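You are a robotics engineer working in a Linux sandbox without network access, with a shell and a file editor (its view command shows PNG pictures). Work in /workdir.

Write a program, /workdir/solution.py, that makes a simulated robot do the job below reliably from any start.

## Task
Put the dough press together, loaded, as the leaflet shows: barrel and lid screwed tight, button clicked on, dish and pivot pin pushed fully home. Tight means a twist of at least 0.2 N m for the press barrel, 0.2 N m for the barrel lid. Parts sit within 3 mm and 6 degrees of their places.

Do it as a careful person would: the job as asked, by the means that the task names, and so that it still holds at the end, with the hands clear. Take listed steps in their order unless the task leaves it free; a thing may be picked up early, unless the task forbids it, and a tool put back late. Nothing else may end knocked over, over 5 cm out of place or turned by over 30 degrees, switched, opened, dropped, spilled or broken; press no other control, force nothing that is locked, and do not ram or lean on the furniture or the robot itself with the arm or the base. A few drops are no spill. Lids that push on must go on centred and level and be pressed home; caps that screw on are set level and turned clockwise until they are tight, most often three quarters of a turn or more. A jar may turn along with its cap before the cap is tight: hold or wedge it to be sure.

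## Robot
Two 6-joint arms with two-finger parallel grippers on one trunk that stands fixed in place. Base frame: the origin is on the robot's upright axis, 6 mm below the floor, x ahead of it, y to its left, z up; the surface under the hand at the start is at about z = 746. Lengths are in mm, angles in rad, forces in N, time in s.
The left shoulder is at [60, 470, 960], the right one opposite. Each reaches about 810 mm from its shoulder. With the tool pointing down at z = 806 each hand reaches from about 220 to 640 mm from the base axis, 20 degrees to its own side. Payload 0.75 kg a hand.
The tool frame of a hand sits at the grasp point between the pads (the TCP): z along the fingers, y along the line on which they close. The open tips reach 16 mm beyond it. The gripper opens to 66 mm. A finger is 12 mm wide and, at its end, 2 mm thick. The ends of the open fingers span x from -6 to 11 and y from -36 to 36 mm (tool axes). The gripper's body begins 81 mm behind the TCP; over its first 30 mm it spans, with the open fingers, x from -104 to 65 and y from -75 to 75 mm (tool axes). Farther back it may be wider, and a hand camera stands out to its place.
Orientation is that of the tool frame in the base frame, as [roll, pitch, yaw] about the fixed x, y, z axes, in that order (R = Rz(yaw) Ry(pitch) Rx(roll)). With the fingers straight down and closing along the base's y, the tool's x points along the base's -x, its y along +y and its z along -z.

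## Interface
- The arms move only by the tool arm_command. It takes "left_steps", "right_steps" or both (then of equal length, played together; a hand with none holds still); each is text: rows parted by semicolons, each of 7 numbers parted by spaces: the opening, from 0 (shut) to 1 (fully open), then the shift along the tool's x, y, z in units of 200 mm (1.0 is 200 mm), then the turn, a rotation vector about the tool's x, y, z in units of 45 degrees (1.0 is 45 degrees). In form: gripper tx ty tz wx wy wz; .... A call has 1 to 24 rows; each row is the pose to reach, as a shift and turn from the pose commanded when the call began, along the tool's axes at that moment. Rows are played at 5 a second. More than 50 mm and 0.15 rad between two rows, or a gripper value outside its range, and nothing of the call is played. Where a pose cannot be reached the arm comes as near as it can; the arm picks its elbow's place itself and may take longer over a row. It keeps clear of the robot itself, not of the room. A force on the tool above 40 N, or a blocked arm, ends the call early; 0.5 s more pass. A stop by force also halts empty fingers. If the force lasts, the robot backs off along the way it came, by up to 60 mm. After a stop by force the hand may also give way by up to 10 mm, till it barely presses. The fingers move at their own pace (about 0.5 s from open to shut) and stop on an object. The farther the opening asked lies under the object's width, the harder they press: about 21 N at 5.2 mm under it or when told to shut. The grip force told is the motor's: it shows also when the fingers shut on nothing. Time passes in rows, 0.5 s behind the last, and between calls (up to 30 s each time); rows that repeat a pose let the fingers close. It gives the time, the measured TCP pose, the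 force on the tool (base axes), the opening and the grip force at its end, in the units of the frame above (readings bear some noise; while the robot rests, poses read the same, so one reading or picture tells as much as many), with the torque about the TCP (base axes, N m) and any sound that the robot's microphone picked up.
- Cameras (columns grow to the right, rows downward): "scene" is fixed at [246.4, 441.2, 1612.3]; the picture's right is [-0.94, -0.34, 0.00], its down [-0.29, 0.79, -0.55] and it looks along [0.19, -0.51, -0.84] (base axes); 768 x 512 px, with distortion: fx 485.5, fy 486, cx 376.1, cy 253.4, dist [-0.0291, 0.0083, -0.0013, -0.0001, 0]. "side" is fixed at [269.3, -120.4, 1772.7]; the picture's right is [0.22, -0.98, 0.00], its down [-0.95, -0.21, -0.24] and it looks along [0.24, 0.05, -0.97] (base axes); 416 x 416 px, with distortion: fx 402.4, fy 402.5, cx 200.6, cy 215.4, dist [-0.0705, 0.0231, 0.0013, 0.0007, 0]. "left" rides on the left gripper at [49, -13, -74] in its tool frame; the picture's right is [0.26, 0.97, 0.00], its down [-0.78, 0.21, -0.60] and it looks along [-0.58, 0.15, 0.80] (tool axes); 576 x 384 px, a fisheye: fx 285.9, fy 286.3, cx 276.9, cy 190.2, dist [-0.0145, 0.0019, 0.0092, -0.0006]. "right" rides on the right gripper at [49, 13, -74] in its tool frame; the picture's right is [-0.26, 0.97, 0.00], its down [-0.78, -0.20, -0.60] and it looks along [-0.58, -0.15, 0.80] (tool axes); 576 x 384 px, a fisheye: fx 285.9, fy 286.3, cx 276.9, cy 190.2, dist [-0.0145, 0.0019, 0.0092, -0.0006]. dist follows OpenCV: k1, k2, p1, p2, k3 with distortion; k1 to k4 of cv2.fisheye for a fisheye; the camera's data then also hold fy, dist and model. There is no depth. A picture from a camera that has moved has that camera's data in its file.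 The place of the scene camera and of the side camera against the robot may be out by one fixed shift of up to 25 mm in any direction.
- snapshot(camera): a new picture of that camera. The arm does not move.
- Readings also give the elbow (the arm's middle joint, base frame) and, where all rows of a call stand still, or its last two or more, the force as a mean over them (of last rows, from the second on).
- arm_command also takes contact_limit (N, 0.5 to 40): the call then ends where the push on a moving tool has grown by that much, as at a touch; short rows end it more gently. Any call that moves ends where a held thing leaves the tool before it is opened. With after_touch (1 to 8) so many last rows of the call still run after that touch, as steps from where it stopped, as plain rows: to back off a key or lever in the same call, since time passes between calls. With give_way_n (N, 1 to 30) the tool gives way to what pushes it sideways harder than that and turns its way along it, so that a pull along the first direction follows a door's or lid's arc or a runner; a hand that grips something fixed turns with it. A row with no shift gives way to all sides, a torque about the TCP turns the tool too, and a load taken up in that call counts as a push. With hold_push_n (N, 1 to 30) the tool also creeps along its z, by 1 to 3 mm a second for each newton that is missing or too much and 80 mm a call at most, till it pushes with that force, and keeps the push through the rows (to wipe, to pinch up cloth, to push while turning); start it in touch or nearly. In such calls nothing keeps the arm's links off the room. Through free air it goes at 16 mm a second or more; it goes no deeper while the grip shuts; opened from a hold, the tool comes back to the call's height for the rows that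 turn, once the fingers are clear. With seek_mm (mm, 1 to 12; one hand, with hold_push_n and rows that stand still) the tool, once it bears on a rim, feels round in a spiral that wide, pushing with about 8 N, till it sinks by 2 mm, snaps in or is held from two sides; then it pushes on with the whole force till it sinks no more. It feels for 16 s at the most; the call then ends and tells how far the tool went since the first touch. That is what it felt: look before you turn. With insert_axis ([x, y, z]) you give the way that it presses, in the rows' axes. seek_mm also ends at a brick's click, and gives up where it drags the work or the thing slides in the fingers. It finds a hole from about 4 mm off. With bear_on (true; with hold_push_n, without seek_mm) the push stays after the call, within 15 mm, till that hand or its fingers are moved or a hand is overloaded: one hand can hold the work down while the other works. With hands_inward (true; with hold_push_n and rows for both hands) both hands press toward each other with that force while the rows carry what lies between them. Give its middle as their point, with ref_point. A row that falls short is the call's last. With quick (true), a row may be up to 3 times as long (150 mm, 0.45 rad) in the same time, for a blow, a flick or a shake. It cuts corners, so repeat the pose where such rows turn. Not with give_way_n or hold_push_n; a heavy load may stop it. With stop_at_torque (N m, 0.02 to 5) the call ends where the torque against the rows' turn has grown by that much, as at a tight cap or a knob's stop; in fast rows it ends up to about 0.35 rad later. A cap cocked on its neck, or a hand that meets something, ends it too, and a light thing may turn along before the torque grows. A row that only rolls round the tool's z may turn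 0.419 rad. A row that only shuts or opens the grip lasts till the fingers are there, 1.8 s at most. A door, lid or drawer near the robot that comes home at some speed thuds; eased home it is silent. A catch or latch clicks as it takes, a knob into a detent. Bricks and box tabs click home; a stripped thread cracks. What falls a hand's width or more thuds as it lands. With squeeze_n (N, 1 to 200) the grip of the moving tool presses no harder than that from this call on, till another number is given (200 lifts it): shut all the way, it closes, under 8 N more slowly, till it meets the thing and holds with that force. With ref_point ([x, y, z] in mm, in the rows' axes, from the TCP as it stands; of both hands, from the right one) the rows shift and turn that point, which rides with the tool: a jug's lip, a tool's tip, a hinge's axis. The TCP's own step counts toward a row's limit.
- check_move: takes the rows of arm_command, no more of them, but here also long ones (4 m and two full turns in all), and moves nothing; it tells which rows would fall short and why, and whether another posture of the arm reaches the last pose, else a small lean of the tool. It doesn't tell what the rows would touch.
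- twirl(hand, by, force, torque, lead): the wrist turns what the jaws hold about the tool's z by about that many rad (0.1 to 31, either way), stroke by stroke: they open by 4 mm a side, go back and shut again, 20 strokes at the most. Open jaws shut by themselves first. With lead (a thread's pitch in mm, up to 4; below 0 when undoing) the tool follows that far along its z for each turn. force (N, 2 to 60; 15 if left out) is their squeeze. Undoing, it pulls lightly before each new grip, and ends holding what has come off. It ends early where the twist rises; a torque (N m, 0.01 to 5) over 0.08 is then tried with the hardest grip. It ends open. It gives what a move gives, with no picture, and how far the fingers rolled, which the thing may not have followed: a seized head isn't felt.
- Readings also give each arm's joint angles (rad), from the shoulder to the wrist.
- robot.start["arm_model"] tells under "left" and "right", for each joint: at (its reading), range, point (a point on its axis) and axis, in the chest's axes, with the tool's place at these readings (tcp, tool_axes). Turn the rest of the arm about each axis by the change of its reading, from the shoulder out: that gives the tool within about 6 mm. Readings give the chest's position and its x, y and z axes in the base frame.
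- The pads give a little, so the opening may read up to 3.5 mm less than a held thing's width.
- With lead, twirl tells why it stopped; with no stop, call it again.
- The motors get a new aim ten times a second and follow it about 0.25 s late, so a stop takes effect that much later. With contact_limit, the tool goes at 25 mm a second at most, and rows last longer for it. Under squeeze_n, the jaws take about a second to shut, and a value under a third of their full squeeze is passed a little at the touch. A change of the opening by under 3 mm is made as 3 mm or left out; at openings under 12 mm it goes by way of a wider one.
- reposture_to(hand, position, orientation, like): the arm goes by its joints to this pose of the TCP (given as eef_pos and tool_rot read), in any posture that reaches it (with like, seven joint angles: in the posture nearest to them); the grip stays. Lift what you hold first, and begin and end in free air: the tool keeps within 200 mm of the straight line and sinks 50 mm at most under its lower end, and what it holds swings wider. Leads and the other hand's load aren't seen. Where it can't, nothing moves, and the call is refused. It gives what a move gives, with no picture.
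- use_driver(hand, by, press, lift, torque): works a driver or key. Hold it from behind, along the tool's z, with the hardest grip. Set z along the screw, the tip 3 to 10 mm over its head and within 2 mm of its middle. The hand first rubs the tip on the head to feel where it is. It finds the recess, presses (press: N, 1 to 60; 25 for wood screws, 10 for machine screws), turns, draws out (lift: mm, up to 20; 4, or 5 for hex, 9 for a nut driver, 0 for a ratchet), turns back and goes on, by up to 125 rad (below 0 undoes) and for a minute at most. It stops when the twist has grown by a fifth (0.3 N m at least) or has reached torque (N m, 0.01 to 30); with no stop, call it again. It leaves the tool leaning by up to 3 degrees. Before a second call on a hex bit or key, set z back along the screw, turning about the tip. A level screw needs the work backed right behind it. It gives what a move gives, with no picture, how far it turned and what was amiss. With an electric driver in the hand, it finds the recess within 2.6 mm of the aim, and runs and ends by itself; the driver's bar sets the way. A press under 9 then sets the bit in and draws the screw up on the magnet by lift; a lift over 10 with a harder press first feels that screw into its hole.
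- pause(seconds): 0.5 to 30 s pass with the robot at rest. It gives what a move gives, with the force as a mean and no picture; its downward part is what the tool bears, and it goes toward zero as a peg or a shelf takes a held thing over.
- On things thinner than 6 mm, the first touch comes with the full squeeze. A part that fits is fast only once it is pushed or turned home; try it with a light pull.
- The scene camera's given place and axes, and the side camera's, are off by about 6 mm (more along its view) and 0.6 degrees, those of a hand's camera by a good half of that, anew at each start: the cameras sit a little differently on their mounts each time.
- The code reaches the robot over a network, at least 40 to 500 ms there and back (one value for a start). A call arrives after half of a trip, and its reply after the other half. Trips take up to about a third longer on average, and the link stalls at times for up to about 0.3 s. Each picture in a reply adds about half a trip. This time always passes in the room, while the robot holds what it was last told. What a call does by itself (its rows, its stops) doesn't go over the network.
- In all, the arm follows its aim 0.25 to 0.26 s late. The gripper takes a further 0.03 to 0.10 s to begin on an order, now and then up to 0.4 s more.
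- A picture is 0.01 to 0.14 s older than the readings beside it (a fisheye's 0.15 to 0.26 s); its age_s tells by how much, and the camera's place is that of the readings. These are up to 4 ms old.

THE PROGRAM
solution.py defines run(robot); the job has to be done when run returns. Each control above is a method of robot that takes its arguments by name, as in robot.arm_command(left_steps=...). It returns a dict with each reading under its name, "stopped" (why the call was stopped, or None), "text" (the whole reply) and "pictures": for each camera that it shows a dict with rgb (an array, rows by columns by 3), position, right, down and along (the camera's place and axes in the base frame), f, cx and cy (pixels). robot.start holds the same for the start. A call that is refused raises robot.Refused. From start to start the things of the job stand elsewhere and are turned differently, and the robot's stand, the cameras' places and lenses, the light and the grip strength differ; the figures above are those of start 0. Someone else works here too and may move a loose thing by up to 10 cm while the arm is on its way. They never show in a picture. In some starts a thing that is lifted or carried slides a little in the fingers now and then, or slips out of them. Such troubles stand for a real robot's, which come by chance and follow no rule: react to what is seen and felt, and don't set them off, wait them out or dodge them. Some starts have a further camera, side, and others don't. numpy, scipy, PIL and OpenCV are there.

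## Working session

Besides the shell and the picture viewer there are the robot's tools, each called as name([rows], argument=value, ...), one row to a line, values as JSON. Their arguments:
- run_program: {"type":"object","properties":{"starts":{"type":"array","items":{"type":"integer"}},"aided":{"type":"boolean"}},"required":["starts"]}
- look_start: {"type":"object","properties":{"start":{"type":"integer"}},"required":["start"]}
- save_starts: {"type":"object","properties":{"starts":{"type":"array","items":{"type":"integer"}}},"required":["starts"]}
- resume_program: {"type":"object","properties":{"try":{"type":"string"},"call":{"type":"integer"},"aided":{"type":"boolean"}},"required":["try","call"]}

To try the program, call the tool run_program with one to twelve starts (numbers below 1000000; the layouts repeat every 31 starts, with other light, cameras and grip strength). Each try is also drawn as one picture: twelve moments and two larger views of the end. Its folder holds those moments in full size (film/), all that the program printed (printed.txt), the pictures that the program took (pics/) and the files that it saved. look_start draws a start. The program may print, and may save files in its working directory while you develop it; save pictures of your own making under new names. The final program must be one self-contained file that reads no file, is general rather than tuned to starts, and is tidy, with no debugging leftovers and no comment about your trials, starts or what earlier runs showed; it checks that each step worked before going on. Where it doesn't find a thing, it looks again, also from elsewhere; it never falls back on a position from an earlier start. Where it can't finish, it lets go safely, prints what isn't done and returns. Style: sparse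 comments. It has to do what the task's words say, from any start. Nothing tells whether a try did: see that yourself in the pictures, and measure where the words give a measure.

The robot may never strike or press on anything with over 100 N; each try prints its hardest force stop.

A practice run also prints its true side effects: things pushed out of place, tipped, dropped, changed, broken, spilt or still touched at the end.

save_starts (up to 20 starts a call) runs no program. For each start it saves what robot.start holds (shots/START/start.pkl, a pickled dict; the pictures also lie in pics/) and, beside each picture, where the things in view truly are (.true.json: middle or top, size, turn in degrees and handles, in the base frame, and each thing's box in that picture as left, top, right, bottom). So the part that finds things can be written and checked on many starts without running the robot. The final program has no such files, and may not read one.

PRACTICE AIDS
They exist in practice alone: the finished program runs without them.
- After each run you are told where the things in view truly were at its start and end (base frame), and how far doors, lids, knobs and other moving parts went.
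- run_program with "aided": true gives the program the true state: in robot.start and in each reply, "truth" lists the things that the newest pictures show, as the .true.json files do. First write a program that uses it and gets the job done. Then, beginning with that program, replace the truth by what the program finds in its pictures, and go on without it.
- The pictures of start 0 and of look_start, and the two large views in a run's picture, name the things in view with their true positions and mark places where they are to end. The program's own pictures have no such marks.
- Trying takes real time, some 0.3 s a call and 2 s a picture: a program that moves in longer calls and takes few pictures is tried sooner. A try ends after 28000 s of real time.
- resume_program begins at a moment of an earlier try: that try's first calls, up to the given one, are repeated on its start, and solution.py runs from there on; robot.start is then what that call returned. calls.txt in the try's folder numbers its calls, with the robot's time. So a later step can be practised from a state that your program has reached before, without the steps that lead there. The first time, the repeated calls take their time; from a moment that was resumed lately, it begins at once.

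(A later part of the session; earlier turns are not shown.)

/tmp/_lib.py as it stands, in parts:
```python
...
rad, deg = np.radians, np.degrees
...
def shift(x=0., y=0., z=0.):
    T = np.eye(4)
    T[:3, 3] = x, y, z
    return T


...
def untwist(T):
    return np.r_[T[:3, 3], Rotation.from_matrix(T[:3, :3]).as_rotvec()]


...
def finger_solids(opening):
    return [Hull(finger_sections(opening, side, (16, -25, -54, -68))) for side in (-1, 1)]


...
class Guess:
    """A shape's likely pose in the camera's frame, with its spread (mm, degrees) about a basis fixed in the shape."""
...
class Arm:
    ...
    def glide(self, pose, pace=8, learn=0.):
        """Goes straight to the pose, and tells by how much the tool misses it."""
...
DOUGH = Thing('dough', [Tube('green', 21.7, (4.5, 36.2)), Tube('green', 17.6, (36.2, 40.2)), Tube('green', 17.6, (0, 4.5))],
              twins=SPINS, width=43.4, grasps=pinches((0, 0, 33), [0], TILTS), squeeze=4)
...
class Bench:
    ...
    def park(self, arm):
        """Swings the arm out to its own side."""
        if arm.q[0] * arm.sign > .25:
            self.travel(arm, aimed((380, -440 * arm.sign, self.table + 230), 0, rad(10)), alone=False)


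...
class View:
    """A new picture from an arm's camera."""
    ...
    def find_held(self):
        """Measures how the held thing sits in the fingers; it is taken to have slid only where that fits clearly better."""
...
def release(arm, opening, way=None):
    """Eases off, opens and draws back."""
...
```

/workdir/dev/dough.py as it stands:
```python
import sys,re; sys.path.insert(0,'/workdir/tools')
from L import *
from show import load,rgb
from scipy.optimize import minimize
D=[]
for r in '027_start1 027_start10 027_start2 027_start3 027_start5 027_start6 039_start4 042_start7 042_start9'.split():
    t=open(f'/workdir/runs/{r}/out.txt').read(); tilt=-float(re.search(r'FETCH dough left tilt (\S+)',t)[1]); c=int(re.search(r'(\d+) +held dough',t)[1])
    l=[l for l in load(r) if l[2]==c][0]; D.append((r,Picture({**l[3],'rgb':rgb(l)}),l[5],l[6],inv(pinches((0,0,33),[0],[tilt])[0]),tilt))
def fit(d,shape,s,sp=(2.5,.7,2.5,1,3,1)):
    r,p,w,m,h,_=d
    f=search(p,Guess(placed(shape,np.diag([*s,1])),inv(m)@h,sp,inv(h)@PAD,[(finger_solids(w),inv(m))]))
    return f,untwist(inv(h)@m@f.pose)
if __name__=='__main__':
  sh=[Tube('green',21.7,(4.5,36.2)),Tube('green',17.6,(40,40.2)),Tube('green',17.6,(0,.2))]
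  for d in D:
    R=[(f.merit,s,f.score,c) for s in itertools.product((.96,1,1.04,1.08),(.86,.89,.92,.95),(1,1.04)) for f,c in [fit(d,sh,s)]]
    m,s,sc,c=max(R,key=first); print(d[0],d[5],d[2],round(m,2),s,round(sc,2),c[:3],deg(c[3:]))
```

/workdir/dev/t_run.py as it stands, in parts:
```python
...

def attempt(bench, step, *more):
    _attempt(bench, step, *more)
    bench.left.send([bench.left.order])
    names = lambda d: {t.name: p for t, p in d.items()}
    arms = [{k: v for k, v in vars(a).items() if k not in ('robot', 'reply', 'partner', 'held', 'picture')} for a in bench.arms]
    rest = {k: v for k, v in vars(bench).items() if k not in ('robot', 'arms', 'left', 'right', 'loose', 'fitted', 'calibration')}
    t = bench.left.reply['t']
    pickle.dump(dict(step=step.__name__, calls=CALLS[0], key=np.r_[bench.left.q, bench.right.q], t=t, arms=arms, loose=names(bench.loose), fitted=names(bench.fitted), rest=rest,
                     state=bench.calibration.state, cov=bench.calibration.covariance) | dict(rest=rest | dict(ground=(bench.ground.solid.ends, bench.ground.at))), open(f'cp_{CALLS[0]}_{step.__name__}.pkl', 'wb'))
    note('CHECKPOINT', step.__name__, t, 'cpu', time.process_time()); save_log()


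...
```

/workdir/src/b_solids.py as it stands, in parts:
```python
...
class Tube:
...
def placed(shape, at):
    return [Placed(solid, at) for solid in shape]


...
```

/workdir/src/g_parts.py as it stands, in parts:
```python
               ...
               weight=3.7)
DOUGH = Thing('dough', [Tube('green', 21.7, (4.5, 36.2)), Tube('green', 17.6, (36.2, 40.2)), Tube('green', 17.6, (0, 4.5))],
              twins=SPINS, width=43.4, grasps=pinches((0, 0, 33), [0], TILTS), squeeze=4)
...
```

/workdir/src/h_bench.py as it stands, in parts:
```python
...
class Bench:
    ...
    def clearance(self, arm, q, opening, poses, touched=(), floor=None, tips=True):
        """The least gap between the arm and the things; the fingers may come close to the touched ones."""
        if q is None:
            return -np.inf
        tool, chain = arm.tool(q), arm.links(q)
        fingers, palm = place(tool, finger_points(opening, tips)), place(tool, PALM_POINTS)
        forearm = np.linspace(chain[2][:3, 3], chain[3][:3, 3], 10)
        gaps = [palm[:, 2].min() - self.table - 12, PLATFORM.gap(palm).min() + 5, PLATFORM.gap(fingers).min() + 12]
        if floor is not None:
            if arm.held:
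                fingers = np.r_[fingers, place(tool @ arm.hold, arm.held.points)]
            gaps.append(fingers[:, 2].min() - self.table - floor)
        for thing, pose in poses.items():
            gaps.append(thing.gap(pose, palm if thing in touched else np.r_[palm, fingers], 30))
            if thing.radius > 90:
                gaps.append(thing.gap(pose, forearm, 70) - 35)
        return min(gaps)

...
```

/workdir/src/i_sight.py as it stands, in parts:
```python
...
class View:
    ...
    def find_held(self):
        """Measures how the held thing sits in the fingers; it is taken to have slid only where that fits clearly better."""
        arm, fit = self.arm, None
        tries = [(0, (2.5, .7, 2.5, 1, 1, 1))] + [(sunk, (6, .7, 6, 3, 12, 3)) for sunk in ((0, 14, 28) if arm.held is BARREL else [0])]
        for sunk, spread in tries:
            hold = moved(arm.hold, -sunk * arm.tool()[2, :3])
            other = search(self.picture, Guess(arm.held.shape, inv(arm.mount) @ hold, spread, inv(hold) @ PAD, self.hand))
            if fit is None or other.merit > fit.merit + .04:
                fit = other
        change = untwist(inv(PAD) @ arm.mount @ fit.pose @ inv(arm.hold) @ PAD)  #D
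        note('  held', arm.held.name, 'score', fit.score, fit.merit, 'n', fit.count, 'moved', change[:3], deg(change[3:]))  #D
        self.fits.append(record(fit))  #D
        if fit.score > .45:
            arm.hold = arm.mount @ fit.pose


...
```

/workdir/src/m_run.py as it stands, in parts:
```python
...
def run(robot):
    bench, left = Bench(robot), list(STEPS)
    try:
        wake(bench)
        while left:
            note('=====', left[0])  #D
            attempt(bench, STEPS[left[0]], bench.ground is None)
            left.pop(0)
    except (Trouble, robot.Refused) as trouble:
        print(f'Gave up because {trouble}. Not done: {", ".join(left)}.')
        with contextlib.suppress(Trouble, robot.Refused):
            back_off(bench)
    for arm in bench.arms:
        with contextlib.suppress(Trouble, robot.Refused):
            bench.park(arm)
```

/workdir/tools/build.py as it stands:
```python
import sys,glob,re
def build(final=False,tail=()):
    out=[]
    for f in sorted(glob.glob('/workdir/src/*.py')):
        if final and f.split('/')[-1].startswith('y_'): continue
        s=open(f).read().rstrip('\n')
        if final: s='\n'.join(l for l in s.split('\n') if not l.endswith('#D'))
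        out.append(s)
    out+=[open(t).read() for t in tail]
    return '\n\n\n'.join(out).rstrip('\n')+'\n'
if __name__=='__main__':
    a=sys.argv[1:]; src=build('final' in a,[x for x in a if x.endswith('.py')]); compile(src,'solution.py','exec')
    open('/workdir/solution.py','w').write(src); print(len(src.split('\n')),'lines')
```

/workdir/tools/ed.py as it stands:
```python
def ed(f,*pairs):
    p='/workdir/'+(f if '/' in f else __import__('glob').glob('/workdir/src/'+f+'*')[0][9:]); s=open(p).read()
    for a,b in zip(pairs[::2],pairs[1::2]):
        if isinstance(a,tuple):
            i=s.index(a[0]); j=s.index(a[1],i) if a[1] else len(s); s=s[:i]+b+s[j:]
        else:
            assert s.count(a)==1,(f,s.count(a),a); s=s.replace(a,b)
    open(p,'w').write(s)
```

```bash
cd /workdir; cat > /tmp/e.py <<'EOF'
import sys; sys.path.insert(0,'/workdir/tools')
from ed import ed
ed('g_parts',"Tube('green', 17.6, (36.2, 40.2)), Tube('green', 17.6, (0, 4.5))]","Tube('green', 17.6, (40, 40.2)), Tube('green', 17.6, (0, .2))]")
ed('i_sight',"""        arm, fit = self.arm, None
""","""        arm, fit = self.arm, None
        shape = placed(DOUGH.shape, np.diag([1, arm.width / DOUGH.width, 1, 1])) if arm.held is DOUGH else arm.held.shape
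""","Guess(arm.held.shape, inv(arm.mount) @ hold","Guess(shape, inv(arm.mount) @ hold")
ed('m_run',"""def attempt(""",'''def lay_down(bench, arm):
    """Lowers what the hand still holds straight down till it rests, and lets go."""
    tool = arm.tool()
    with contextlib.suppress(Trouble):
        for depth in np.arange(5, tool[2, 3] - bench.table, 5):
            if arm.glide(shift(z=-depth) @ tool)[2] > 5:
                break
    release(arm, arm.held.opening)


def attempt(''',"""            bench.park(arm)""","""            if arm.held:
                lay_down(bench, arm)
            bench.park(arm)""")
EOF
python3 /tmp/e.py; grep -n "held dough\|TRUE dough\|grip left" runs/042_start9/out.txt | sed -n 1,60p | awk '$1>258 && $1<300'; cat src/b_solids.py | sed -n 1,215p
```

```text
299:103 grip left 0 55.10 28.20 
# ---------------------------------------------------------------- solids
# edges(eye, step) gives points on visible edges, with tangents and outward directions.
# hit(eye, rays, shrink) gives the ray parameter of the first hit; gap(points) a distance.

class Box:
    def __init__(self, tint, x, y, z, bevel=0., trim=0.):
        self.tint, self.bevel, self.trim = tint, bevel, trim
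        self.ends = np.array([sorted(x), sorted(y), sorted(z)], float).T

    def edges(self, eye, step):
        out = []
        for a, i, j in itertools.product(range(3), (0, 1), (0, 1)):
            u, v = (a + 1) % 3, (a + 2) % 3
            away, along = np.zeros(3), np.eye(3)[a]
            away[u], away[v] = 2 * i - 1, 2 * j - 1
            corner = self.ends[0] + along * self.trim
            corner[u], corner[v] = self.ends[i, u], self.ends[j, v]
            facing = ((eye - corner) * away > 0).sum()
            length = self.ends[1, a] - self.ends[0, a] - 2 * self.trim
            if facing == 0 or length <= 0:
                continue
            if self.bevel:
                graze = unit(np.cross(along, eye - corner))
                graze = unit(away) if facing == 2 else graze * np.sign(graze @ away)
                corner = corner + self.bevel * (graze - away)
            n = max(1, int(length / step))
            points = corner + np.outer((np.arange(n) + .5) / n * length, along)
            out.append((points, np.tile(along, (n, 1)), np.tile(away, (n, 1))))
        return out

    def hit(self, eye, rays, shrink):
        a, b = (self.ends[0] + shrink - eye) / rays, (self.ends[1] - shrink - eye) / rays
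        near, far = np.minimum(a, b).max(1), np.maximum(a, b).min(1)
        return np.where((near < far) & (near > 0), near, np.inf)

    def gap(self, points):
        d = np.maximum(self.ends[0] - points, points - self.ends[1])
        return norm(np.maximum(d, 0), axis=-1) + np.minimum(d.max(-1), 0)


class Tube:
    def __init__(self, tint, radius, z, bore=0., bevel=0.):
        self.tint, self.radius, self.z, self.bore, self.bevel = tint, radius, z, bore, bevel

    def edges(self, eye, step):
        out = []
        for radius, side in ((self.radius, 1), (self.bore, -1))[:1 + (self.bore > 0)]:
            n = max(12, int(2 * np.pi * radius / step))
            a = np.arange(n) * 2 * np.pi / n
            radial, along = np.c_[np.cos(a), np.sin(a), 0 * a], np.c_[-np.sin(a), np.cos(a), 0 * a]
            for z, up in zip(self.z, (-1, 1)):
                points, away = radial * radius + UP * z, radial * side + UP * up
                wall, face = ((eye - points) * radial).sum(1) * side > 0, (eye[2] - z) * up > 0
                if self.bevel and side > 0:
                    graze = unit(np.cross(along, eye - points))
                    graze *= np.sign((graze * away).sum(1))[:, None]
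                    points = points + self.bevel * (np.where((wall & face)[:, None], unit(away), graze) - away)
                out.append((points[wall | face], along[wall | face], away[wall | face]))
        reach, n = norm(eye[:2]), int((self.z[1] - self.z[0] - 2 * self.bevel) / step)
        if reach > 1.05 * self.radius and n > 0:
            heights = np.linspace(self.z[0] + self.bevel, self.z[1] - self.bevel, 2 * n + 1)[1::2]
            for side in (-1, 1):
                a = np.arctan2(eye[1], eye[0]) + side * np.arccos(self.radius / reach)
                radial = np.tile([np.cos(a), np.sin(a), 0], (n, 1))
                out.append((radial * self.radius + np.outer(heights, UP), np.tile(UP, (n, 1)), radial))
        return out

    def hit(self, eye, rays, shrink):
        square = rays[:, 0] ** 2 + rays[:, 1] ** 2 + 1e-12
        middle = -(rays[:, :2] @ eye[:2]) / square

        def span(radius):
            half = np.sqrt(np.maximum(middle ** 2 - (eye[:2] @ eye[:2] - radius ** 2) / square, 0))
            return middle - half, middle + half

        a, b = (self.z[0] + shrink - eye[2]) / rays[:, 2], (self.z[1] - shrink - eye[2]) / rays[:, 2]
        near, far = span(self.radius - shrink)
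        near, far = np.maximum(np.minimum(a, b), near), np.minimum(np.maximum(a, b), far)
        if self.bore:
            a, b = span(self.bore + shrink)
            near = np.where((near > a) & (near < b), b, near)
        return np.where((near < far) & (near > 0), near, np.inf)

    def gap(self, points):
        a = np.hypot(points[..., 0], points[..., 1]) - self.radius
        b = np.maximum(self.z[0] - points[..., 2], points[..., 2] - self.z[1])
        return np.hypot(np.maximum(a, 0), np.maximum(b, 0)) + np.minimum(np.maximum(a, b), 0)


class Ball:
    def __init__(self, tint, radius, middle):
        self.tint, self.radius, self.middle = tint, radius, np.array(middle, float)

    def edges(self, eye, step):
        view, ratio = unit(eye - self.middle), self.radius / norm(eye - self.middle)
        across, n = unit(np.cross(view, [.1, .9, .2])), max(12, int(2 * np.pi * self.radius / step))
        a = np.arange(n) * 2 * np.pi / n
        radial = np.outer(np.cos(a), across) + np.outer(np.sin(a), np.cross(view, across))
        away = radial * np.sqrt(1 - ratio ** 2) + view * ratio
        return [(self.middle + away * self.radius, np.cross(view, radial), away)]

    def hit(self, eye, rays, shrink):
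        eye, square = eye - self.middle, (rays ** 2).sum(1)
        middle = -(rays @ eye) / square
        half = middle ** 2 - (eye @ eye - (self.radius - shrink) ** 2) / square
        return np.where((half > 0) & (middle > 0), middle - np.sqrt(np.maximum(half, 0)), np.inf)

    def gap(self, points):
        return norm(points - self.middle, axis=-1) - self.radius


class Holes:
    """Round dark marks on the plane z = 0."""
    tint = 'hole'

    def __init__(self, radius, middles=((0, 0, 0),)):
        self.radius, self.middles = radius, np.array(middles, float)

    def edges(self, eye, step):
        if unit(eye)[2] < .2:
            return []
        n = max(4, int(12 * self.radius / step))
        a = np.tile(np.arange(n) * 2 * np.pi / n, len(self.middles))
        radial, along = np.c_[np.cos(a), np.sin(a), 0 * a], np.c_[-np.sin(a), np.cos(a), 0 * a]
        return [(np.repeat(self.middles, n, 0) + radial * self.radius, along, radial)]

    def hit(self, eye, rays, shrink):
        return np.full(len(rays), np.inf)

    def gap(self, points):
        return np.full(points.shape[:-1], np.inf)


class Hull:
    """A convex solid that only hides or obstructs."""
    tint = 'none'

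    def __init__(self, corners):
        self.planes = np.unique(ConvexHull(corners).equations.round(4), axis=0)

    def edges(self, eye, step):
        return []

    def hit(self, eye, rays, shrink):
        slope = rays @ self.planes[:, :3].T
        t = -(self.planes[:, :3] @ eye + self.planes[:, 3] + shrink) / slope
        near, far = np.where(slope < 0, t, 0).max(1), np.where(slope > 0, t, np.inf).min(1)
        return np.where(near < far, near, np.inf)

    def gap(self, points):
        return (points @ self.planes[:, :3].T + self.planes[:, 3]).max(-1)


class Wire:
    """A lone straight edge."""

    def __init__(self, tint, start, end, away):
        self.tint, self.start, self.end, self.away = tint, np.array(start, float), np.array(end, float), away

    def edges(self, eye, step):
        n = max(4, int(norm(self.end - self.start) / step))
        points = np.linspace(self.start, self.end, n)
        return [(points, np.tile(unit(self.end - self.start), (n, 1)), np.tile(self.away, (n, 1)))]

    hit, gap = Holes.hit, Holes.gap


class Rim:
    """A level, rounded rectangular edge; side 1 has its face inside, side -1 outside."""

    def __init__(self, tint, half, corner, z, side=1, up=1):
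        self.tint, self.side, self.up, self.inner, self.corner, self.z = tint, side, up, np.array(half) - corner, corner, z

    def edges(self, eye, step):
        out = []
        for quarter in range(4):
            (a, b), R = self.inner[::1 - 2 * (quarter % 2)], rz(quarter * np.pi / 2)[:3, :3].T
            n, m = int(2 * b / step) + 1, int(1.6 * self.corner / step) + 1
            angle = np.r_[np.zeros(n), (np.arange(m) + .5) / m * np.pi / 2]
            radial = np.c_[np.cos(angle), np.sin(angle), 0 * angle]
            middle = np.c_[0 * angle + a, np.r_[np.linspace(-b, b, n), np.full(m, b)], 0 * angle + self.z]
            out.append(((middle + radial * self.corner) @ R, np.cross(UP, radial) @ R, (radial * self.side + UP * self.up) @ R))
        return out

    hit, gap = Holes.hit, Holes.gap


class Placed:
    def __init__(self, solid, at):
        self.solid, self.tint, self.at, self.back = solid, solid.tint, at, inv(at)

    def edges(self, eye, step):
        R = self.at[:3, :3].T
        return [(place(self.at, points), along @ R, away @ R)
                for points, along, away in self.solid.edges(place(self.back, eye), step)]

    def hit(self, eye, rays, shrink):
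        return self.solid.hit(place(self.back, eye), rays @ self.back[:3, :3].T, shrink)

    def gap(self, points):
        return self.solid.gap(place(self.back, points))


def placed(shape, at):
    return [Placed(solid, at) for solid in shape]


def circle(count, radius, z=0.):
    a = np.arange(count) * 2 * np.pi / count
    return np.c_[radius * np.cos(a), radius * np.sin(a), 0 * a + z]


def hits(shape, eye, rays, shrink=0.):
    with np.errstate(all='ignore'):
        return np.array([solid.hit(eye, rays, shrink) for solid in shape])
```

```bash
cd /workdir; python3 tools/build.py dev/t_run.py && time python3 dev/plan_all.py 9; python3 - <<'EOF'
import sys,re; sys.path.insert(0,'/workdir/tools'); sys.path.insert(0,'/workdir/dev')
from dough import *
import types
for r,p,w,m,h,t in D:
    arm=types.SimpleNamespace(held=DOUGH,width=w,mount=m,hold=h,tool=lambda h=h:inv(h))
    v=View.__new__(View); v.arm,v.picture,v.hand,v.fits=arm,p,[(finger_solids(w),inv(m))],[]
    v.find_held(); c=untwist(inv(h)@arm.hold); print(r,t,w,round(v.fits[0]['score'],2),c[:3],deg(c[3:]))
EOF
```

```text
2312 lines
9 ok 7+15s sim 650 [368 -24 -98] S S . dis(l-0 0.1) die(l-22 0.3) <bar bar(l45 0.8) ~bar bar(l-135 0.8) dou(l-12 0.2) plu(l-12 0.2) lid(r-12 0.2) but(l-22 0.2) lev(r15 0.5) pin(r-12 0.3)
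027_start1 0.0 39.9 0.93 [ 0.28  0.02 -0.65] [ 0.16 -0.29 -0.13]
027_start10 0.0 38.2 0.88 [ 1.97 -0.32  3.34] [-0.12 -0.65 -0.58]
027_start2 12.0 39.4 0.93 [ 1.66 -0.04 -0.56] [ 0.02 -0.46  0.01]
027_start3 0.0 38.8 0.96 [ 1.03 -0.12  0.86] [ 0.09 -0.32 -1.03]
027_start5 0.0 39.2 0.9 [-0.76  0.26 -0.36] [ 0.55 -0.38 -0.77]
027_start6 12.0 39.4 0.95 [ 2.72 -0.32  1.57] [-0.29 -0.94  0.37]
039_start4 0.0 40.0 0.99 [ 0.17  0.   -0.87] [ 0.23 -0.11 -4.05]
042_start7 12.0 39.4 0.91 [ 1.48 -0.13 -0.36] [-0.17 -0.   -0.09]
042_start9 22.0 38.5 0.95 [ 1.98 -0.23  1.37] [-0.14 -0.62 -0.12]
real	0m21.930s
user	0m21.802s
sys	0m0.116s
```

run_program(starts=[11,12,13,14,15,16,17,18,19,20,21,22], aided=true)

```text
start 11: the program ran to its end; ended at 1003 s after 545 calls; force stops 0; side effects: none; picture: runs/043_start11/film.png
truly, at the start (base frame, mm): dough press stand middle [460.0, -56.0, 839.0], turned -92.0 degrees; catch dish middle [303.0, 89.0, 745.0], turned 145.0 degrees; noodle die middle [313.0, -71.0, 744.0], turned 74.0 degrees; dough roll middle [455.0, 232.0, 761.0], turned -100.0 degrees; plunger middle [453.0, 95.0, 765.0], turned -19.0 degrees; press lever middle [602.0, -183.0, 748.0], turned -96.0 degrees; pivot pin middle [423.0, -282.0, 750.0], turned -123.0 degrees; press barrel middle [576.0, 101.0, 765.0], turned 127.0 degrees; barrel lid middle [605.0, -357.0, 746.0], turned -80.0 degrees; thrust button middle [271.0, -285.0, 745.0], turned -155.0 degrees; pin cradle middle [420.0, -282.0, 744.0], turned -122.0 degrees; dough saucer middle [455.0, 232.0, 743.0], turned -100.0 degrees; pink tray middle [388.0, -603.0, 751.0], turned -88.0 degrees; blue tiffin tin middle [582.0, -500.0, 757.0], turned 2.0 degrees; leaflet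 middle [762.0, 47.0, 869.0], turned -94.0 degrees
truly, at the end (base frame, mm): dough press stand middle [401.0, -29.0, 839.0], turned -63.0 degrees; catch dish middle [376.0, -17.0, 760.0], turned -63.0 degrees; noodle die middle [395.0, -7.0, 809.0], turned -169.0 degrees; dough roll middle [396.0, -9.0, 836.0], turned -120.0 degrees; plunger middle [396.0, -6.0, 884.0], turned -9.0 degrees; press lever middle [389.0, 8.0, 931.0], turned -64.0 degrees; pivot pin middle [423.0, -73.0, 930.0], turned -65.0 degrees; press barrel middle [396.0, -7.0, 837.0], turned 72.0 degrees; barrel lid middle [396.0, -7.0, 879.0], turned -82.0 degrees; thrust button middle [396.0, -6.0, 914.0], turned 128.0 degrees; folded teal t-shirt middle [446.0, 491.0, 766.0]; folded grey t-shirt middle [441.0, 484.0, 746.0]; pin cradle middle [420.0, -281.0, 744.0], turned -122.0 degrees; pink tray middle [388.0, -603.0, 751.0], turned -88.0 degrees; blue tiffin tin middle [582.0, -500.0, 757.0], turned 2.0 degrees; dough saucer middle [455.0, 232.0, 743.0], turned -100.0 degrees

start 12: the program ran to its end; ended at 1044 s after 574 calls; force stops 1, the hardest at 40 N; side effects: none; picture: runs/043_start12/film.png
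truly, at the start (base frame, mm): dough press stand middle [387.0, 135.0, 837.0], turned -178.0 degrees; catch dish middle [261.0, 389.0, 743.0], turned -77.0 degrees; noodle die middle [262.0, 137.0, 742.0], turned -176.0 degrees; dough roll middle [449.0, 292.0, 759.0], turned -70.0 degrees; plunger middle [236.0, 20.0, 763.0], turned 158.0 degrees; press lever middle [513.0, -140.0, 746.0], turned -88.0 degrees; pivot pin middle [394.0, -117.0, 748.0], turned -112.0 degrees; press barrel middle [306.0, 280.0, 763.0], turned -174.0 degrees; barrel lid middle [418.0, -13.0, 744.0], turned 161.0 degrees; thrust button middle [205.0, -91.0, 743.0], turned 168.0 degrees; dough saucer middle [449.0, 292.0, 741.0], turned -70.0 degrees; pin cradle middle [391.0, -117.0, 742.0], turned -111.0 degrees; leaflet middle [675.0, 182.0, 867.0], turned -102.0 degrees; folded teal t-shirt middle [374.0, 583.0, 764.0]; folded grey t-shirt middle [369.0, 576.0, 744.0]
truly, at the end (base frame, mm): dough press stand middle [386.0, 61.0, 837.0], turned -113.0 degrees; catch dish middle [379.0, 88.0, 758.0], turned 67.0 degrees; noodle die middle [399.0, 79.0, 807.0], turned -113.0 degrees; dough roll middle [399.0, 79.0, 834.0], turned -137.0 degrees; plunger middle [236.0, 20.0, 763.0], turned 158.0 degrees; press lever middle [513.0, -140.0, 746.0], turned -88.0 degrees; pivot pin middle [394.0, -117.0, 748.0], turned -112.0 degrees; press barrel middle [399.0, 80.0, 835.0], turned 51.0 degrees; barrel lid middle [294.0, -81.0, 744.0], turned 149.0 degrees; thrust button middle [205.0, -91.0, 743.0], turned 168.0 degrees; pink tray middle [320.0, -511.0, 749.0], turned -88.0 degrees; folded teal t-shirt middle [374.0, 583.0, 764.0]; blue tiffin tin middle [514.0, -408.0, 755.0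], turned 2.0 degrees; folded grey t-shirt middle [369.0, 576.0, 744.0]; dough saucer middle [449.0, 292.0, 741.0], turned -70.0 degrees; tiffin lid middle [521.0, -568.0, 748.0], turned -88.0 degrees
Gave up because the left arm stopped: out of reach. Not done: the plunger, the lid, the button, the lever, the pin.

start 13: the program ran to its end; ended at 644 s after 363 calls; force stops 0; side effects: none; picture: runs/043_start13/film.png
truly, at the start (base frame, mm): dough press stand middle [548.0, -45.0, 852.0], turned -103.0 degrees; catch dish middle [423.0, 121.0, 757.0], turned -5.0 degrees; noodle die middle [336.0, 7.0, 756.0], turned -132.0 degrees; dough roll middle [603.0, 216.0, 774.0], turned -116.0 degrees; plunger middle [367.0, -90.0, 777.0], turned -65.0 degrees; press lever middle [677.0, -274.0, 760.0], turned -92.0 degrees; pivot pin middle [539.0, -270.0, 763.0], turned -129.0 degrees; press barrel middle [691.0, -68.0, 778.0], turned -144.0 degrees; barrel lid middle [383.0, -186.0, 759.0], turned -18.0 degrees; thrust button middle [490.0, -175.0, 757.0], turned -102.0 degrees; pin cradle middle [536.0, -270.0, 757.0], turned -127.0 degrees
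truly, at the end (base frame, mm): dough press stand middle [408.0, 5.0, 852.0], turned -51.0 degrees; catch dish middle [381.0, 13.0, 772.0], turned 129.0 degrees; noodle die middle [397.0, 26.0, 821.0], turned 113.0 degrees; dough roll middle [603.0, 216.0, 774.0], turned -116.0 degrees; plunger middle [318.0, -149.0, 778.0], turned -65.0 degrees; press lever middle [677.0, -274.0, 760.0], turned -92.0 degrees; pivot pin middle [539.0, -270.0, 763.0], turned -129.0 degrees; press barrel middle [691.0, -68.0, 778.0], turned -144.0 degrees; barrel lid middle [383.0, -186.0, 759.0], turned -18.0 degrees; thrust button middle [490.0, -175.0, 757.0], turned -102.0 degrees; pink tray middle [368.0, -599.0, 764.0], turned -96.0 degrees; folded teal t-shirt middle [581.0, 475.0, 779.0]; folded grey t-shirt middle [575.0, 469.0, 759.0]; blue tiffin tin middle [575.0, -525.0, 770.0], turned -6.0 degrees; pin cradle middle [536.0, -270.0, 757.0], turned -127.0 degrees; tiffin lid middle [558.0, -684.0, 763.0], turned -96.0 degrees
Gave up because the barrel is out of reach. Not done: the barrel, the dough, the plunger, the lid, the button, the lever, the pin.

start 14: the program ran to its end; ended at 1061 s after 598 calls; force stops 0; side effects: none; picture: runs/043_start14/film.png
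truly, at the start (base frame, mm): dough press stand middle [434.0, -93.0, 848.0], turned 58.0 degrees; catch dish middle [362.0, 294.0, 753.0], turned 49.0 degrees; noodle die middle [370.0, 180.0, 752.0], turned 137.0 degrees; dough roll middle [495.0, 236.0, 770.0], turned -81.0 degrees; plunger middle [280.0, -125.0, 773.0], turned 37.0 degrees; press lever middle [606.0, -167.0, 756.0], turned -70.0 degrees; pivot pin middle [460.0, -293.0, 759.0], turned -112.0 degrees; press barrel middle [524.0, 100.0, 773.0], turned 98.0 degrees; barrel lid middle [320.0, -282.0, 754.0], turned 152.0 degrees; thrust button middle [260.0, 4.0, 753.0], turned 119.0 degrees; pin cradle middle [457.0, -294.0, 753.0], turned -111.0 degrees; dough saucer middle [495.0, 236.0, 751.0], turned -81.0 degrees; blue tiffin tin middle [581.0, -486.0, 766.0], turned 1.0 degrees; pink tray middle [385.0, -586.0, 760.0], turned -89.0 degrees
truly, at the end (base frame, mm): dough press stand middle [439.0, 67.0, 848.0], turned -44.0 degrees; catch dish middle [412.0, 71.0, 768.0], turned 136.0 degrees; noodle die middle [426.0, 86.0, 817.0], turned -15.0 degrees; dough roll middle [427.0, 85.0, 843.0], turned -96.0 degrees; plunger middle [426.0, 86.0, 891.0], turned 51.0 degrees; press lever middle [416.0, 98.0, 936.0], turned -44.0 degrees; pivot pin middle [474.0, 32.0, 938.0], turned -48.0 degrees; press barrel middle [427.0, 86.0, 845.0], turned 80.0 degrees; barrel lid middle [427.0, 86.0, 887.0], turned -117.0 degrees; thrust button middle [426.0, 87.0, 920.0], turned 29.0 degrees; folded teal t-shirt middle [459.0, 507.0, 774.0]; folded grey t-shirt middle [454.0, 500.0, 754.0]; pink tray middle [385.0, -586.0, 760.0], turned -89.0 degrees; pin cradle middle [458.0, -292.0, 753.0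], turned -113.0 degrees; blue tiffin tin middle [581.0, -486.0, 766.0], turned 1.0 degrees; dough saucer middle [495.0, 236.0, 751.0], turned -81.0 degrees

start 15: the program ran to its end; ended at 1357 s after 724 calls; force stops 0; side effects: none; picture: runs/043_start15/film.png
truly, at the start (base frame, mm): dough press stand middle [544.0, 120.0, 845.0], turned -8.0 degrees; catch dish middle [336.0, 244.0, 750.0], turned -160.0 degrees; noodle die middle [570.0, 264.0, 749.0], turned 106.0 degrees; dough roll middle [472.0, 273.0, 767.0], turned -87.0 degrees; plunger middle [237.0, 67.0, 770.0], turned -16.0 degrees; press lever middle [609.0, -124.0, 753.0], turned -79.0 degrees; pivot pin middle [488.0, -262.0, 756.0], turned -117.0 degrees; press barrel middle [493.0, -48.0, 770.0], turned 129.0 degrees; barrel lid middle [377.0, 30.0, 751.0], turned -82.0 degrees; thrust button middle [360.0, 132.0, 750.0], turned 79.0 degrees; dough saucer middle [472.0, 273.0, 748.0], turned -87.0 degrees; pin cradle middle [485.0, -262.0, 750.0], turned -116.0 degrees; folded teal t-shirt middle [436.0, 501.0, 771.0]; folded grey t-shirt middle [431.0, 494.0, 751.0]
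truly, at the end (base frame, mm): dough press stand middle [429.0, 64.0, 845.0], turned -40.0 degrees; catch dish middle [399.0, 65.0, 765.0], turned -40.0 degrees; noodle die middle [414.0, 82.0, 814.0], turned 95.0 degrees; dough roll middle [413.0, 84.0, 841.0], turned -101.0 degrees; plunger middle [415.0, 83.0, 889.0], turned -4.0 degrees; press lever middle [403.0, 93.0, 934.0], turned -41.0 degrees; pivot pin middle [465.0, 31.0, 935.0], turned -44.0 degrees; press barrel middle [415.0, 82.0, 842.0], turned -103.0 degrees; barrel lid middle [415.0, 82.0, 884.0], turned 162.0 degrees; thrust button middle [415.0, 83.0, 918.0], turned 124.0 degrees; folded teal t-shirt middle [436.0, 501.0, 771.0]; folded grey t-shirt middle [431.0, 494.0, 751.0]; pink tray middle [379.0, -593.0, 757.0], turned -88.0 degrees; blue tiffin tin middle [573.0, -490.0, 763.0], turned 2.0 degrees; dough saucer middle [472.0, 273.0, 748.0], turned -87.0 degrees; pin cradle middle [485.0, -262.0, 750.0], turned -116.0 degrees

start 16: the program ran to its end; ended at 1304 s after 646 calls; force stops 1, the hardest at 40 N; side effects: none; picture: runs/043_start16/film.png
truly, at the start (base frame, mm): dough press stand middle [477.0, 100.0, 835.0], turned 9.0 degrees; catch dish middle [296.0, 314.0, 740.0], turned 12.0 degrees; noodle die middle [389.0, 244.0, 739.0], turned -63.0 degrees; dough roll middle [420.0, 355.0, 757.0], turned -95.0 degrees; plunger middle [274.0, -68.0, 760.0], turned 57.0 degrees; press lever middle [497.0, -147.0, 743.0], turned -113.0 degrees; pivot pin middle [362.0, -203.0, 746.0], turned -113.0 degrees; press barrel middle [612.0, 277.0, 761.0], turned -125.0 degrees; barrel lid middle [236.0, -186.0, 741.0], turned 17.0 degrees; thrust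 button middle [237.0, 75.0, 740.0], turned 106.0 degrees; pin cradle middle [359.0, -204.0, 740.0], turned -112.0 degrees; dough saucer middle [420.0, 355.0, 738.0], turned -95.0 degrees; leaflet middle [678.0, -50.0, 864.0], turned -93.0 degrees; blue tiffin tin middle [500.0, -409.0, 753.0], turned -4.0 degrees
truly, at the end (base frame, mm): dough press stand middle [396.0, 5.0, 835.0], turned -28.0 degrees; catch dish middle [367.0, -1.0, 755.0], turned 152.0 degrees; noodle die middle [379.0, 20.0, 804.0], turned -177.0 degrees; plunger middle [379.0, 20.0, 879.0], turned 85.0 degrees; press lever middle [365.0, 28.0, 924.0], turned -28.0 degrees; pivot pin middle [439.0, -19.0, 925.0], turned -31.0 degrees; press barrel middle [379.0, 20.0, 832.0], turned -177.0 degrees; barrel lid middle [379.0, 20.0, 874.0], turned 49.0 degrees; thrust button middle [378.0, 20.0, 907.0], turned -149.0 degrees; pink tray middle [295.0, -489.0, 747.0], turned -94.0 degrees; dough saucer middle [420.0, 356.0, 738.0], turned -95.0 degrees; blue tiffin tin middle [500.0, -409.0, 753.0], turned -4.0 degrees; folded teal t-shirt middle [475.0, 591.0, 761.0]; folded grey t-shirt middle [469.0, 585.0, 741.0]; tiffin lid middle [488.0, -569.0, 746.0], turned -94.0 degrees; pin cradle middle [359.0, -204.0, 740.0], turned -112.0 degrees

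start 17: the program ran to its end; ended at 1022 s after 597 calls; force stops 0; side effects: none; picture: runs/043_start17/film.png
truly, at the start (base frame, mm): dough press stand middle [591.0, 105.0, 850.0], turned -132.0 degrees; catch dish middle [312.0, 370.0, 756.0], turned -176.0 degrees; noodle die middle [289.0, -6.0, 755.0], turned 157.0 degrees; dough roll middle [457.0, 304.0, 772.0], turned -97.0 degrees; plunger middle [311.0, 154.0, 776.0], turned -76.0 degrees; press lever middle [607.0, -207.0, 759.0], turned -107.0 degrees; pivot pin middle [342.0, -185.0, 761.0], turned -117.0 degrees; press barrel middle [519.0, -72.0, 776.0], turned -2.0 degrees; barrel lid middle [400.0, -49.0, 757.0], turned -160.0 degrees; thrust button middle [423.0, -217.0, 756.0], turned -61.0 degrees; pin cradle middle [339.0, -185.0, 755.0], turned -116.0 degrees; dough saucer middle [457.0, 304.0, 754.0], turned -97.0 degrees
truly, at the end (base frame, mm): dough press stand middle [387.0, 32.0, 850.0], turned -94.0 degrees; catch dish middle [372.0, 54.0, 771.0], turned 86.0 degrees; noodle die middle [393.0, 54.0, 820.0], turned -155.0 degrees; dough roll middle [393.0, 54.0, 847.0], turned -116.0 degrees; plunger middle [393.0, 55.0, 895.0], turned -34.0 degrees; press lever middle [395.0, 69.0, 940.0], turned -94.0 degrees; pivot pin middle [382.0, -17.0, 940.0], turned -94.0 degrees; press barrel middle [393.0, 54.0, 848.0], turned 23.0 degrees; barrel lid middle [393.0, 54.0, 889.0], turned 2.0 degrees; thrust button middle [393.0, 55.0, 924.0], turned 9.0 degrees; pink tray middle [337.0, -544.0, 762.0], turned -95.0 degrees; folded teal t-shirt middle [532.0, 533.0, 777.0]; dough saucer middle [457.0, 304.0, 754.0], turned -97.0 degrees; blue tiffin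 tin middle [543.0, -467.0, 768.0], turned -5.0 degrees; folded grey t-shirt middle [526.0, 528.0, 757.0]; tiffin lid middle [529.0, -626.0, 761.0], turned -95.0 degrees

start 18: the program ran to its end; ended at 1011 s after 566 calls; force stops 0; side effects: none; picture: runs/043_start18/film.png
truly, at the start (base frame, mm): dough press stand middle [454.0, 86.0, 836.0], turned -28.0 degrees; catch dish middle [341.0, 364.0, 741.0], turned -172.0 degrees; noodle die middle [292.0, 135.0, 740.0], turned 178.0 degrees; dough roll middle [489.0, 282.0, 758.0], turned -122.0 degrees; plunger middle [342.0, -188.0, 761.0], turned -137.0 degrees; press lever middle [653.0, -119.0, 744.0], turned -89.0 degrees; pivot pin middle [395.0, -94.0, 747.0], turned -92.0 degrees; press barrel middle [648.0, 46.0, 762.0], turned -118.0 degrees; barrel lid middle [527.0, -91.0, 742.0], turned -110.0 degrees; thrust button middle [427.0, -205.0, 741.0], turned 161.0 degrees; pin cradle middle [392.0, -95.0, 741.0], turned -90.0 degrees; dough saucer middle [489.0, 282.0, 739.0], turned -122.0 degrees
truly, at the end (base frame, mm): dough press stand middle [446.0, 74.0, 836.0], turned -45.0 degrees; catch dish middle [418.0, 78.0, 756.0], turned 135.0 degrees; noodle die middle [434.0, 93.0, 805.0], turned 75.0 degrees; dough roll middle [433.0, 95.0, 832.0], turned -138.0 degrees; plunger middle [434.0, 94.0, 881.0], turned -47.0 degrees; press lever middle [423.0, 106.0, 926.0], turned -46.0 degrees; pivot pin middle [480.0, 39.0, 926.0], turned -48.0 degrees; press barrel middle [434.0, 94.0, 833.0], turned -169.0 degrees; barrel lid middle [434.0, 94.0, 875.0], turned 175.0 degrees; thrust button middle [434.0, 94.0, 910.0], turned -109.0 degrees; pink tray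 middle [413.0, -522.0, 748.0], turned -89.0 degrees; folded teal t-shirt middle [493.0, 570.0, 762.0]; folded grey t-shirt middle [487.0, 564.0, 743.0]; dough saucer middle [489.0, 282.0, 739.0], turned -122.0 degrees; blue tiffin tin middle [609.0, -423.0, 754.0], turned 1.0 degrees; tiffin lid middle [612.0, -583.0, 747.0], turned -89.0 degrees

start 19: the program ran to its end; ended at 1148 s after 627 calls; force stops 0; side effects: none; picture: runs/043_start19/film.png
truly, at the start (base frame, mm): dough press stand middle [549.0, 51.0, 836.0], turned 59.0 degrees; catch dish middle [263.0, 68.0, 742.0], turned -26.0 degrees; noodle die middle [372.0, 99.0, 741.0], turned 61.0 degrees; dough roll middle [520.0, 236.0, 758.0], turned -97.0 degrees; plunger middle [379.0, -19.0, 762.0], turned -69.0 degrees; press lever middle [540.0, -178.0, 745.0], turned -130.0 degrees; pivot pin middle [336.0, -261.0, 747.0], turned -98.0 degrees; press barrel middle [370.0, 282.0, 762.0], turned 20.0 degrees; barrel lid middle [244.0, -229.0, 743.0], turned 68.0 degrees; thrust button middle [393.0, -170.0, 742.0], turned -63.0 degrees; pin cradle middle [333.0, -262.0, 741.0], turned -97.0 degrees; dough saucer middle [520.0, 236.0, 740.0], turned -97.0 degrees; blue tiffin tin middle [499.0, -489.0, 754.0], turned -7.0 degrees
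truly, at the end (base frame, mm): dough press stand middle [406.0, 18.0, 836.0], turned -49.0 degrees; catch dish middle [379.0, 24.0, 757.0], turned 131.0 degrees; noodle die middle [395.0, 39.0, 806.0], turned -64.0 degrees; dough roll middle [396.0, 40.0, 832.0], turned -116.0 degrees; plunger middle [395.0, 39.0, 880.0], turned -31.0 degrees; press lever middle [383.0, 50.0, 925.0], turned -48.0 degrees; pivot pin middle [438.0, -19.0, 927.0], turned -51.0 degrees; press barrel middle [395.0, 39.0, 834.0], turned -169.0 degrees; barrel lid middle [395.0, 39.0, 876.0], turned -143.0 degrees; thrust button middle [395.0, 39.0, 909.0], turned -9.0 degrees; blue tiffin tin middle [499.0, -489.0, 754.0], turned -7.0 degrees; folded teal t-shirt middle [516.0, 511.0, 763.0]; folded grey t-shirt middle [510.0, 506.0, 743.0]; pink tray middle [291.0, -560.0, 748.0], turned -97.0 degrees; pin cradle middle [333.0, -263.0, 741.0], turned -97.0 degrees; tiffin lid middle [480.0, -648.0, 747.0], turned -97.0 degrees

start 20: the program ran to its end; ended at 1207 s after 686 calls; force stops 0; side effects: none; picture: runs/043_start20/film.png
truly, at the start (base frame, mm): dough press stand middle [594.0, 38.0, 841.0], turned -8.0 degrees; catch dish middle [444.0, 308.0, 747.0], turned -124.0 degrees; noodle die middle [442.0, 161.0, 746.0], turned -168.0 degrees; dough roll middle [623.0, 197.0, 763.0], turned -107.0 degrees; plunger middle [445.0, -86.0, 767.0], turned -105.0 degrees; press lever middle [580.0, -150.0, 750.0], turned -116.0 degrees; pivot pin middle [478.0, -191.0, 752.0], turned -126.0 degrees; press barrel middle [391.0, 55.0, 767.0], turned 100.0 degrees; barrel lid middle [365.0, -206.0, 748.0], turned 4.0 degrees; thrust button middle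 [472.0, 32.0, 747.0], turned 118.0 degrees; dough saucer middle [623.0, 197.0, 745.0], turned -107.0 degrees; pin cradle middle [475.0, -190.0, 746.0], turned -125.0 degrees
truly, at the end (base frame, mm): dough press stand middle [457.0, 116.0, 841.0], turned -33.0 degrees; catch dish middle [429.0, 115.0, 762.0], turned -33.0 degrees; noodle die middle [440.0, 133.0, 811.0], turned 29.0 degrees; dough roll middle [442.0, 134.0, 837.0], turned -90.0 degrees; plunger middle [441.0, 133.0, 885.0], turned -155.0 degrees; press lever middle [428.0, 142.0, 930.0], turned -34.0 degrees; pivot pin middle [497.0, 89.0, 932.0], turned -37.0 degrees; press barrel middle [440.0, 133.0, 839.0], turned -141.0 degrees; barrel lid middle [440.0, 133.0, 880.0], turned 13.0 degrees; thrust button middle [440.0, 133.0, 914.0], turned -126.0 degrees; pink tray middle [361.0, -541.0, 753.0], turned -96.0 degrees; folded teal t-shirt middle [565.0, 535.0, 768.0]; blue tiffin tin middle [567.0, -466.0, 759.0], turned -6.0 degrees; folded grey t-shirt middle [559.0, 529.0, 748.0]; tiffin lid middle [552.0, -625.0, 752.0], turned -96.0 degrees; pin cradle middle [476.0, -189.0, 746.0], turned -125.0 degrees

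start 21: the program ran to its end; ended at 1174 s after 615 calls; force stops 0; side effects: none; picture: runs/043_start21/film.png
truly, at the start (base frame, mm): dough press stand middle [529.0, 160.0, 835.0], turned -88.0 degrees; catch dish middle [426.0, 422.0, 741.0], turned -81.0 degrees; noodle die middle [373.0, 253.0, 740.0], turned 139.0 degrees; dough roll middle [561.0, 342.0, 757.0], turned -90.0 degrees; plunger middle [350.0, -124.0, 761.0], turned -21.0 degrees; press lever middle [541.0, -44.0, 744.0], turned -95.0 degrees; pivot pin middle [443.0, -136.0, 746.0], turned -101.0 degrees; press barrel middle [334.0, 102.0, 761.0], turned -12.0 degrees; barrel lid middle [473.0, -16.0, 742.0], turned 19.0 degrees; thrust button middle [616.0, -184.0, 741.0], turned -137.0 degrees; pin cradle middle [440.0, -137.0, 740.0], turned -100.0 degrees; dough saucer middle [561.0, 342.0, 739.0], turned -90.0 degrees; blue tiffin tin middle [543.0, -376.0, 753.0], turned -5.0 degrees
truly, at the end (base frame, mm): dough press stand middle [406.0, 87.0, 835.0], turned -56.0 degrees; catch dish middle [380.0, 96.0, 756.0], turned -56.0 degrees; noodle die middle [397.0, 109.0, 805.0], turned 82.0 degrees; dough roll middle [398.0, 108.0, 831.0], turned -120.0 degrees; plunger middle [398.0, 109.0, 879.0], turned 18.0 degrees; press lever middle [389.0, 122.0, 924.0], turned -56.0 degrees; pivot pin middle [433.0, 46.0, 925.0], turned -58.0 degrees; press barrel middle [398.0, 108.0, 833.0], turned 77.0 degrees; barrel lid middle [398.0, 108.0, 874.0], turned 56.0 degrees; thrust button middle [398.0, 109.0, 908.0], turned -177.0 degrees; pink tray middle [337.0, -453.0, 747.0], turned -95.0 degrees; blue tiffin tin middle [543.0, -376.0, 753.0], turned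 -5.0 degrees; tiffin lid middle [528.0, -535.0, 746.0], turned -95.0 degrees; dough saucer middle [561.0, 342.0, 739.0], turned -90.0 degrees; folded teal t-shirt middle [533.0, 624.0, 762.0]; folded grey t-shirt middle [527.0, 618.0, 742.0]

start 22: the program ran to its end; ended at 815 s after 499 calls; force stops 0; side effects: none; picture: runs/043_start22/film.png
truly, at the start (base frame, mm): dough press stand middle [486.0, 87.0, 841.0], turned 91.0 degrees; catch dish middle [377.0, 326.0, 747.0], turned -98.0 degrees; noodle die middle [270.0, 254.0, 746.0], turned 124.0 degrees; dough roll middle [505.0, 271.0, 763.0], turned -106.0 degrees; plunger middle [362.0, -61.0, 767.0], turned 121.0 degrees; press lever middle [519.0, -200.0, 750.0], turned -109.0 degrees; pivot pin middle [375.0, -186.0, 752.0], turned -129.0 degrees; press barrel middle [307.0, 105.0, 767.0], turned -83.0 degrees; barrel lid middle [264.0, -122.0, 748.0], turned -63.0 degrees; thrust button middle [377.0, 201.0, 747.0], turned -122.0 degrees; blue tiffin tin middle [492.0, -456.0, 759.0], turned -5.0 degrees; pink tray middle [286.0, -533.0, 753.0], turned -95.0 degrees; tiffin lid middle [477.0, -616.0, 752.0], turned -95.0 degrees; pin cradle middle [372.0, -185.0, 746.0], turned -128.0 degrees; dough saucer middle [505.0, 271.0, 745.0], turned -106.0 degrees
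truly, at the end (base frame, mm): dough press stand middle [441.0, 76.0, 841.0], turned -46.0 degrees; catch dish middle [413.0, 81.0, 762.0], turned -46.0 degrees; noodle die middle [429.0, 96.0, 811.0], turned 19.0 degrees; dough roll middle [505.0, 271.0, 763.0], turned -106.0 degrees; plunger middle [462.0, -137.0, 767.0], turned 104.0 degrees; press lever middle [519.0, -200.0, 750.0], turned -109.0 degrees; pivot pin middle [375.0, -186.0, 752.0], turned -129.0 degrees; press barrel middle [254.0, 132.0, 767.0], turned 0.0 degrees; barrel lid middle [264.0, -122.0, 748.0], turned -63.0 degrees; thrust button middle [374.0, 267.0, 747.0], turned -166.0 degrees; folded teal t-shirt middle [484.0, 544.0, 768.0]; folded grey t-shirt middle [478.0, 538.0, 748.0]; blue tiffin tin middle [492.0, -456.0, 759.0], turned -5.0 degrees; pink tray middle [286.0, -533.0, 753.0], turned -95.0 degrees; tiffin lid middle [477.0, -616.0, 752.0], turned -95.0 degrees; dough saucer middle [505.0, 271.0, 745.0], turned -106.0 degrees
Gave up because the barrel is not to be seen. Not done: the barrel, the dough, the plunger, the lid, the button, the lever, the pin.
```

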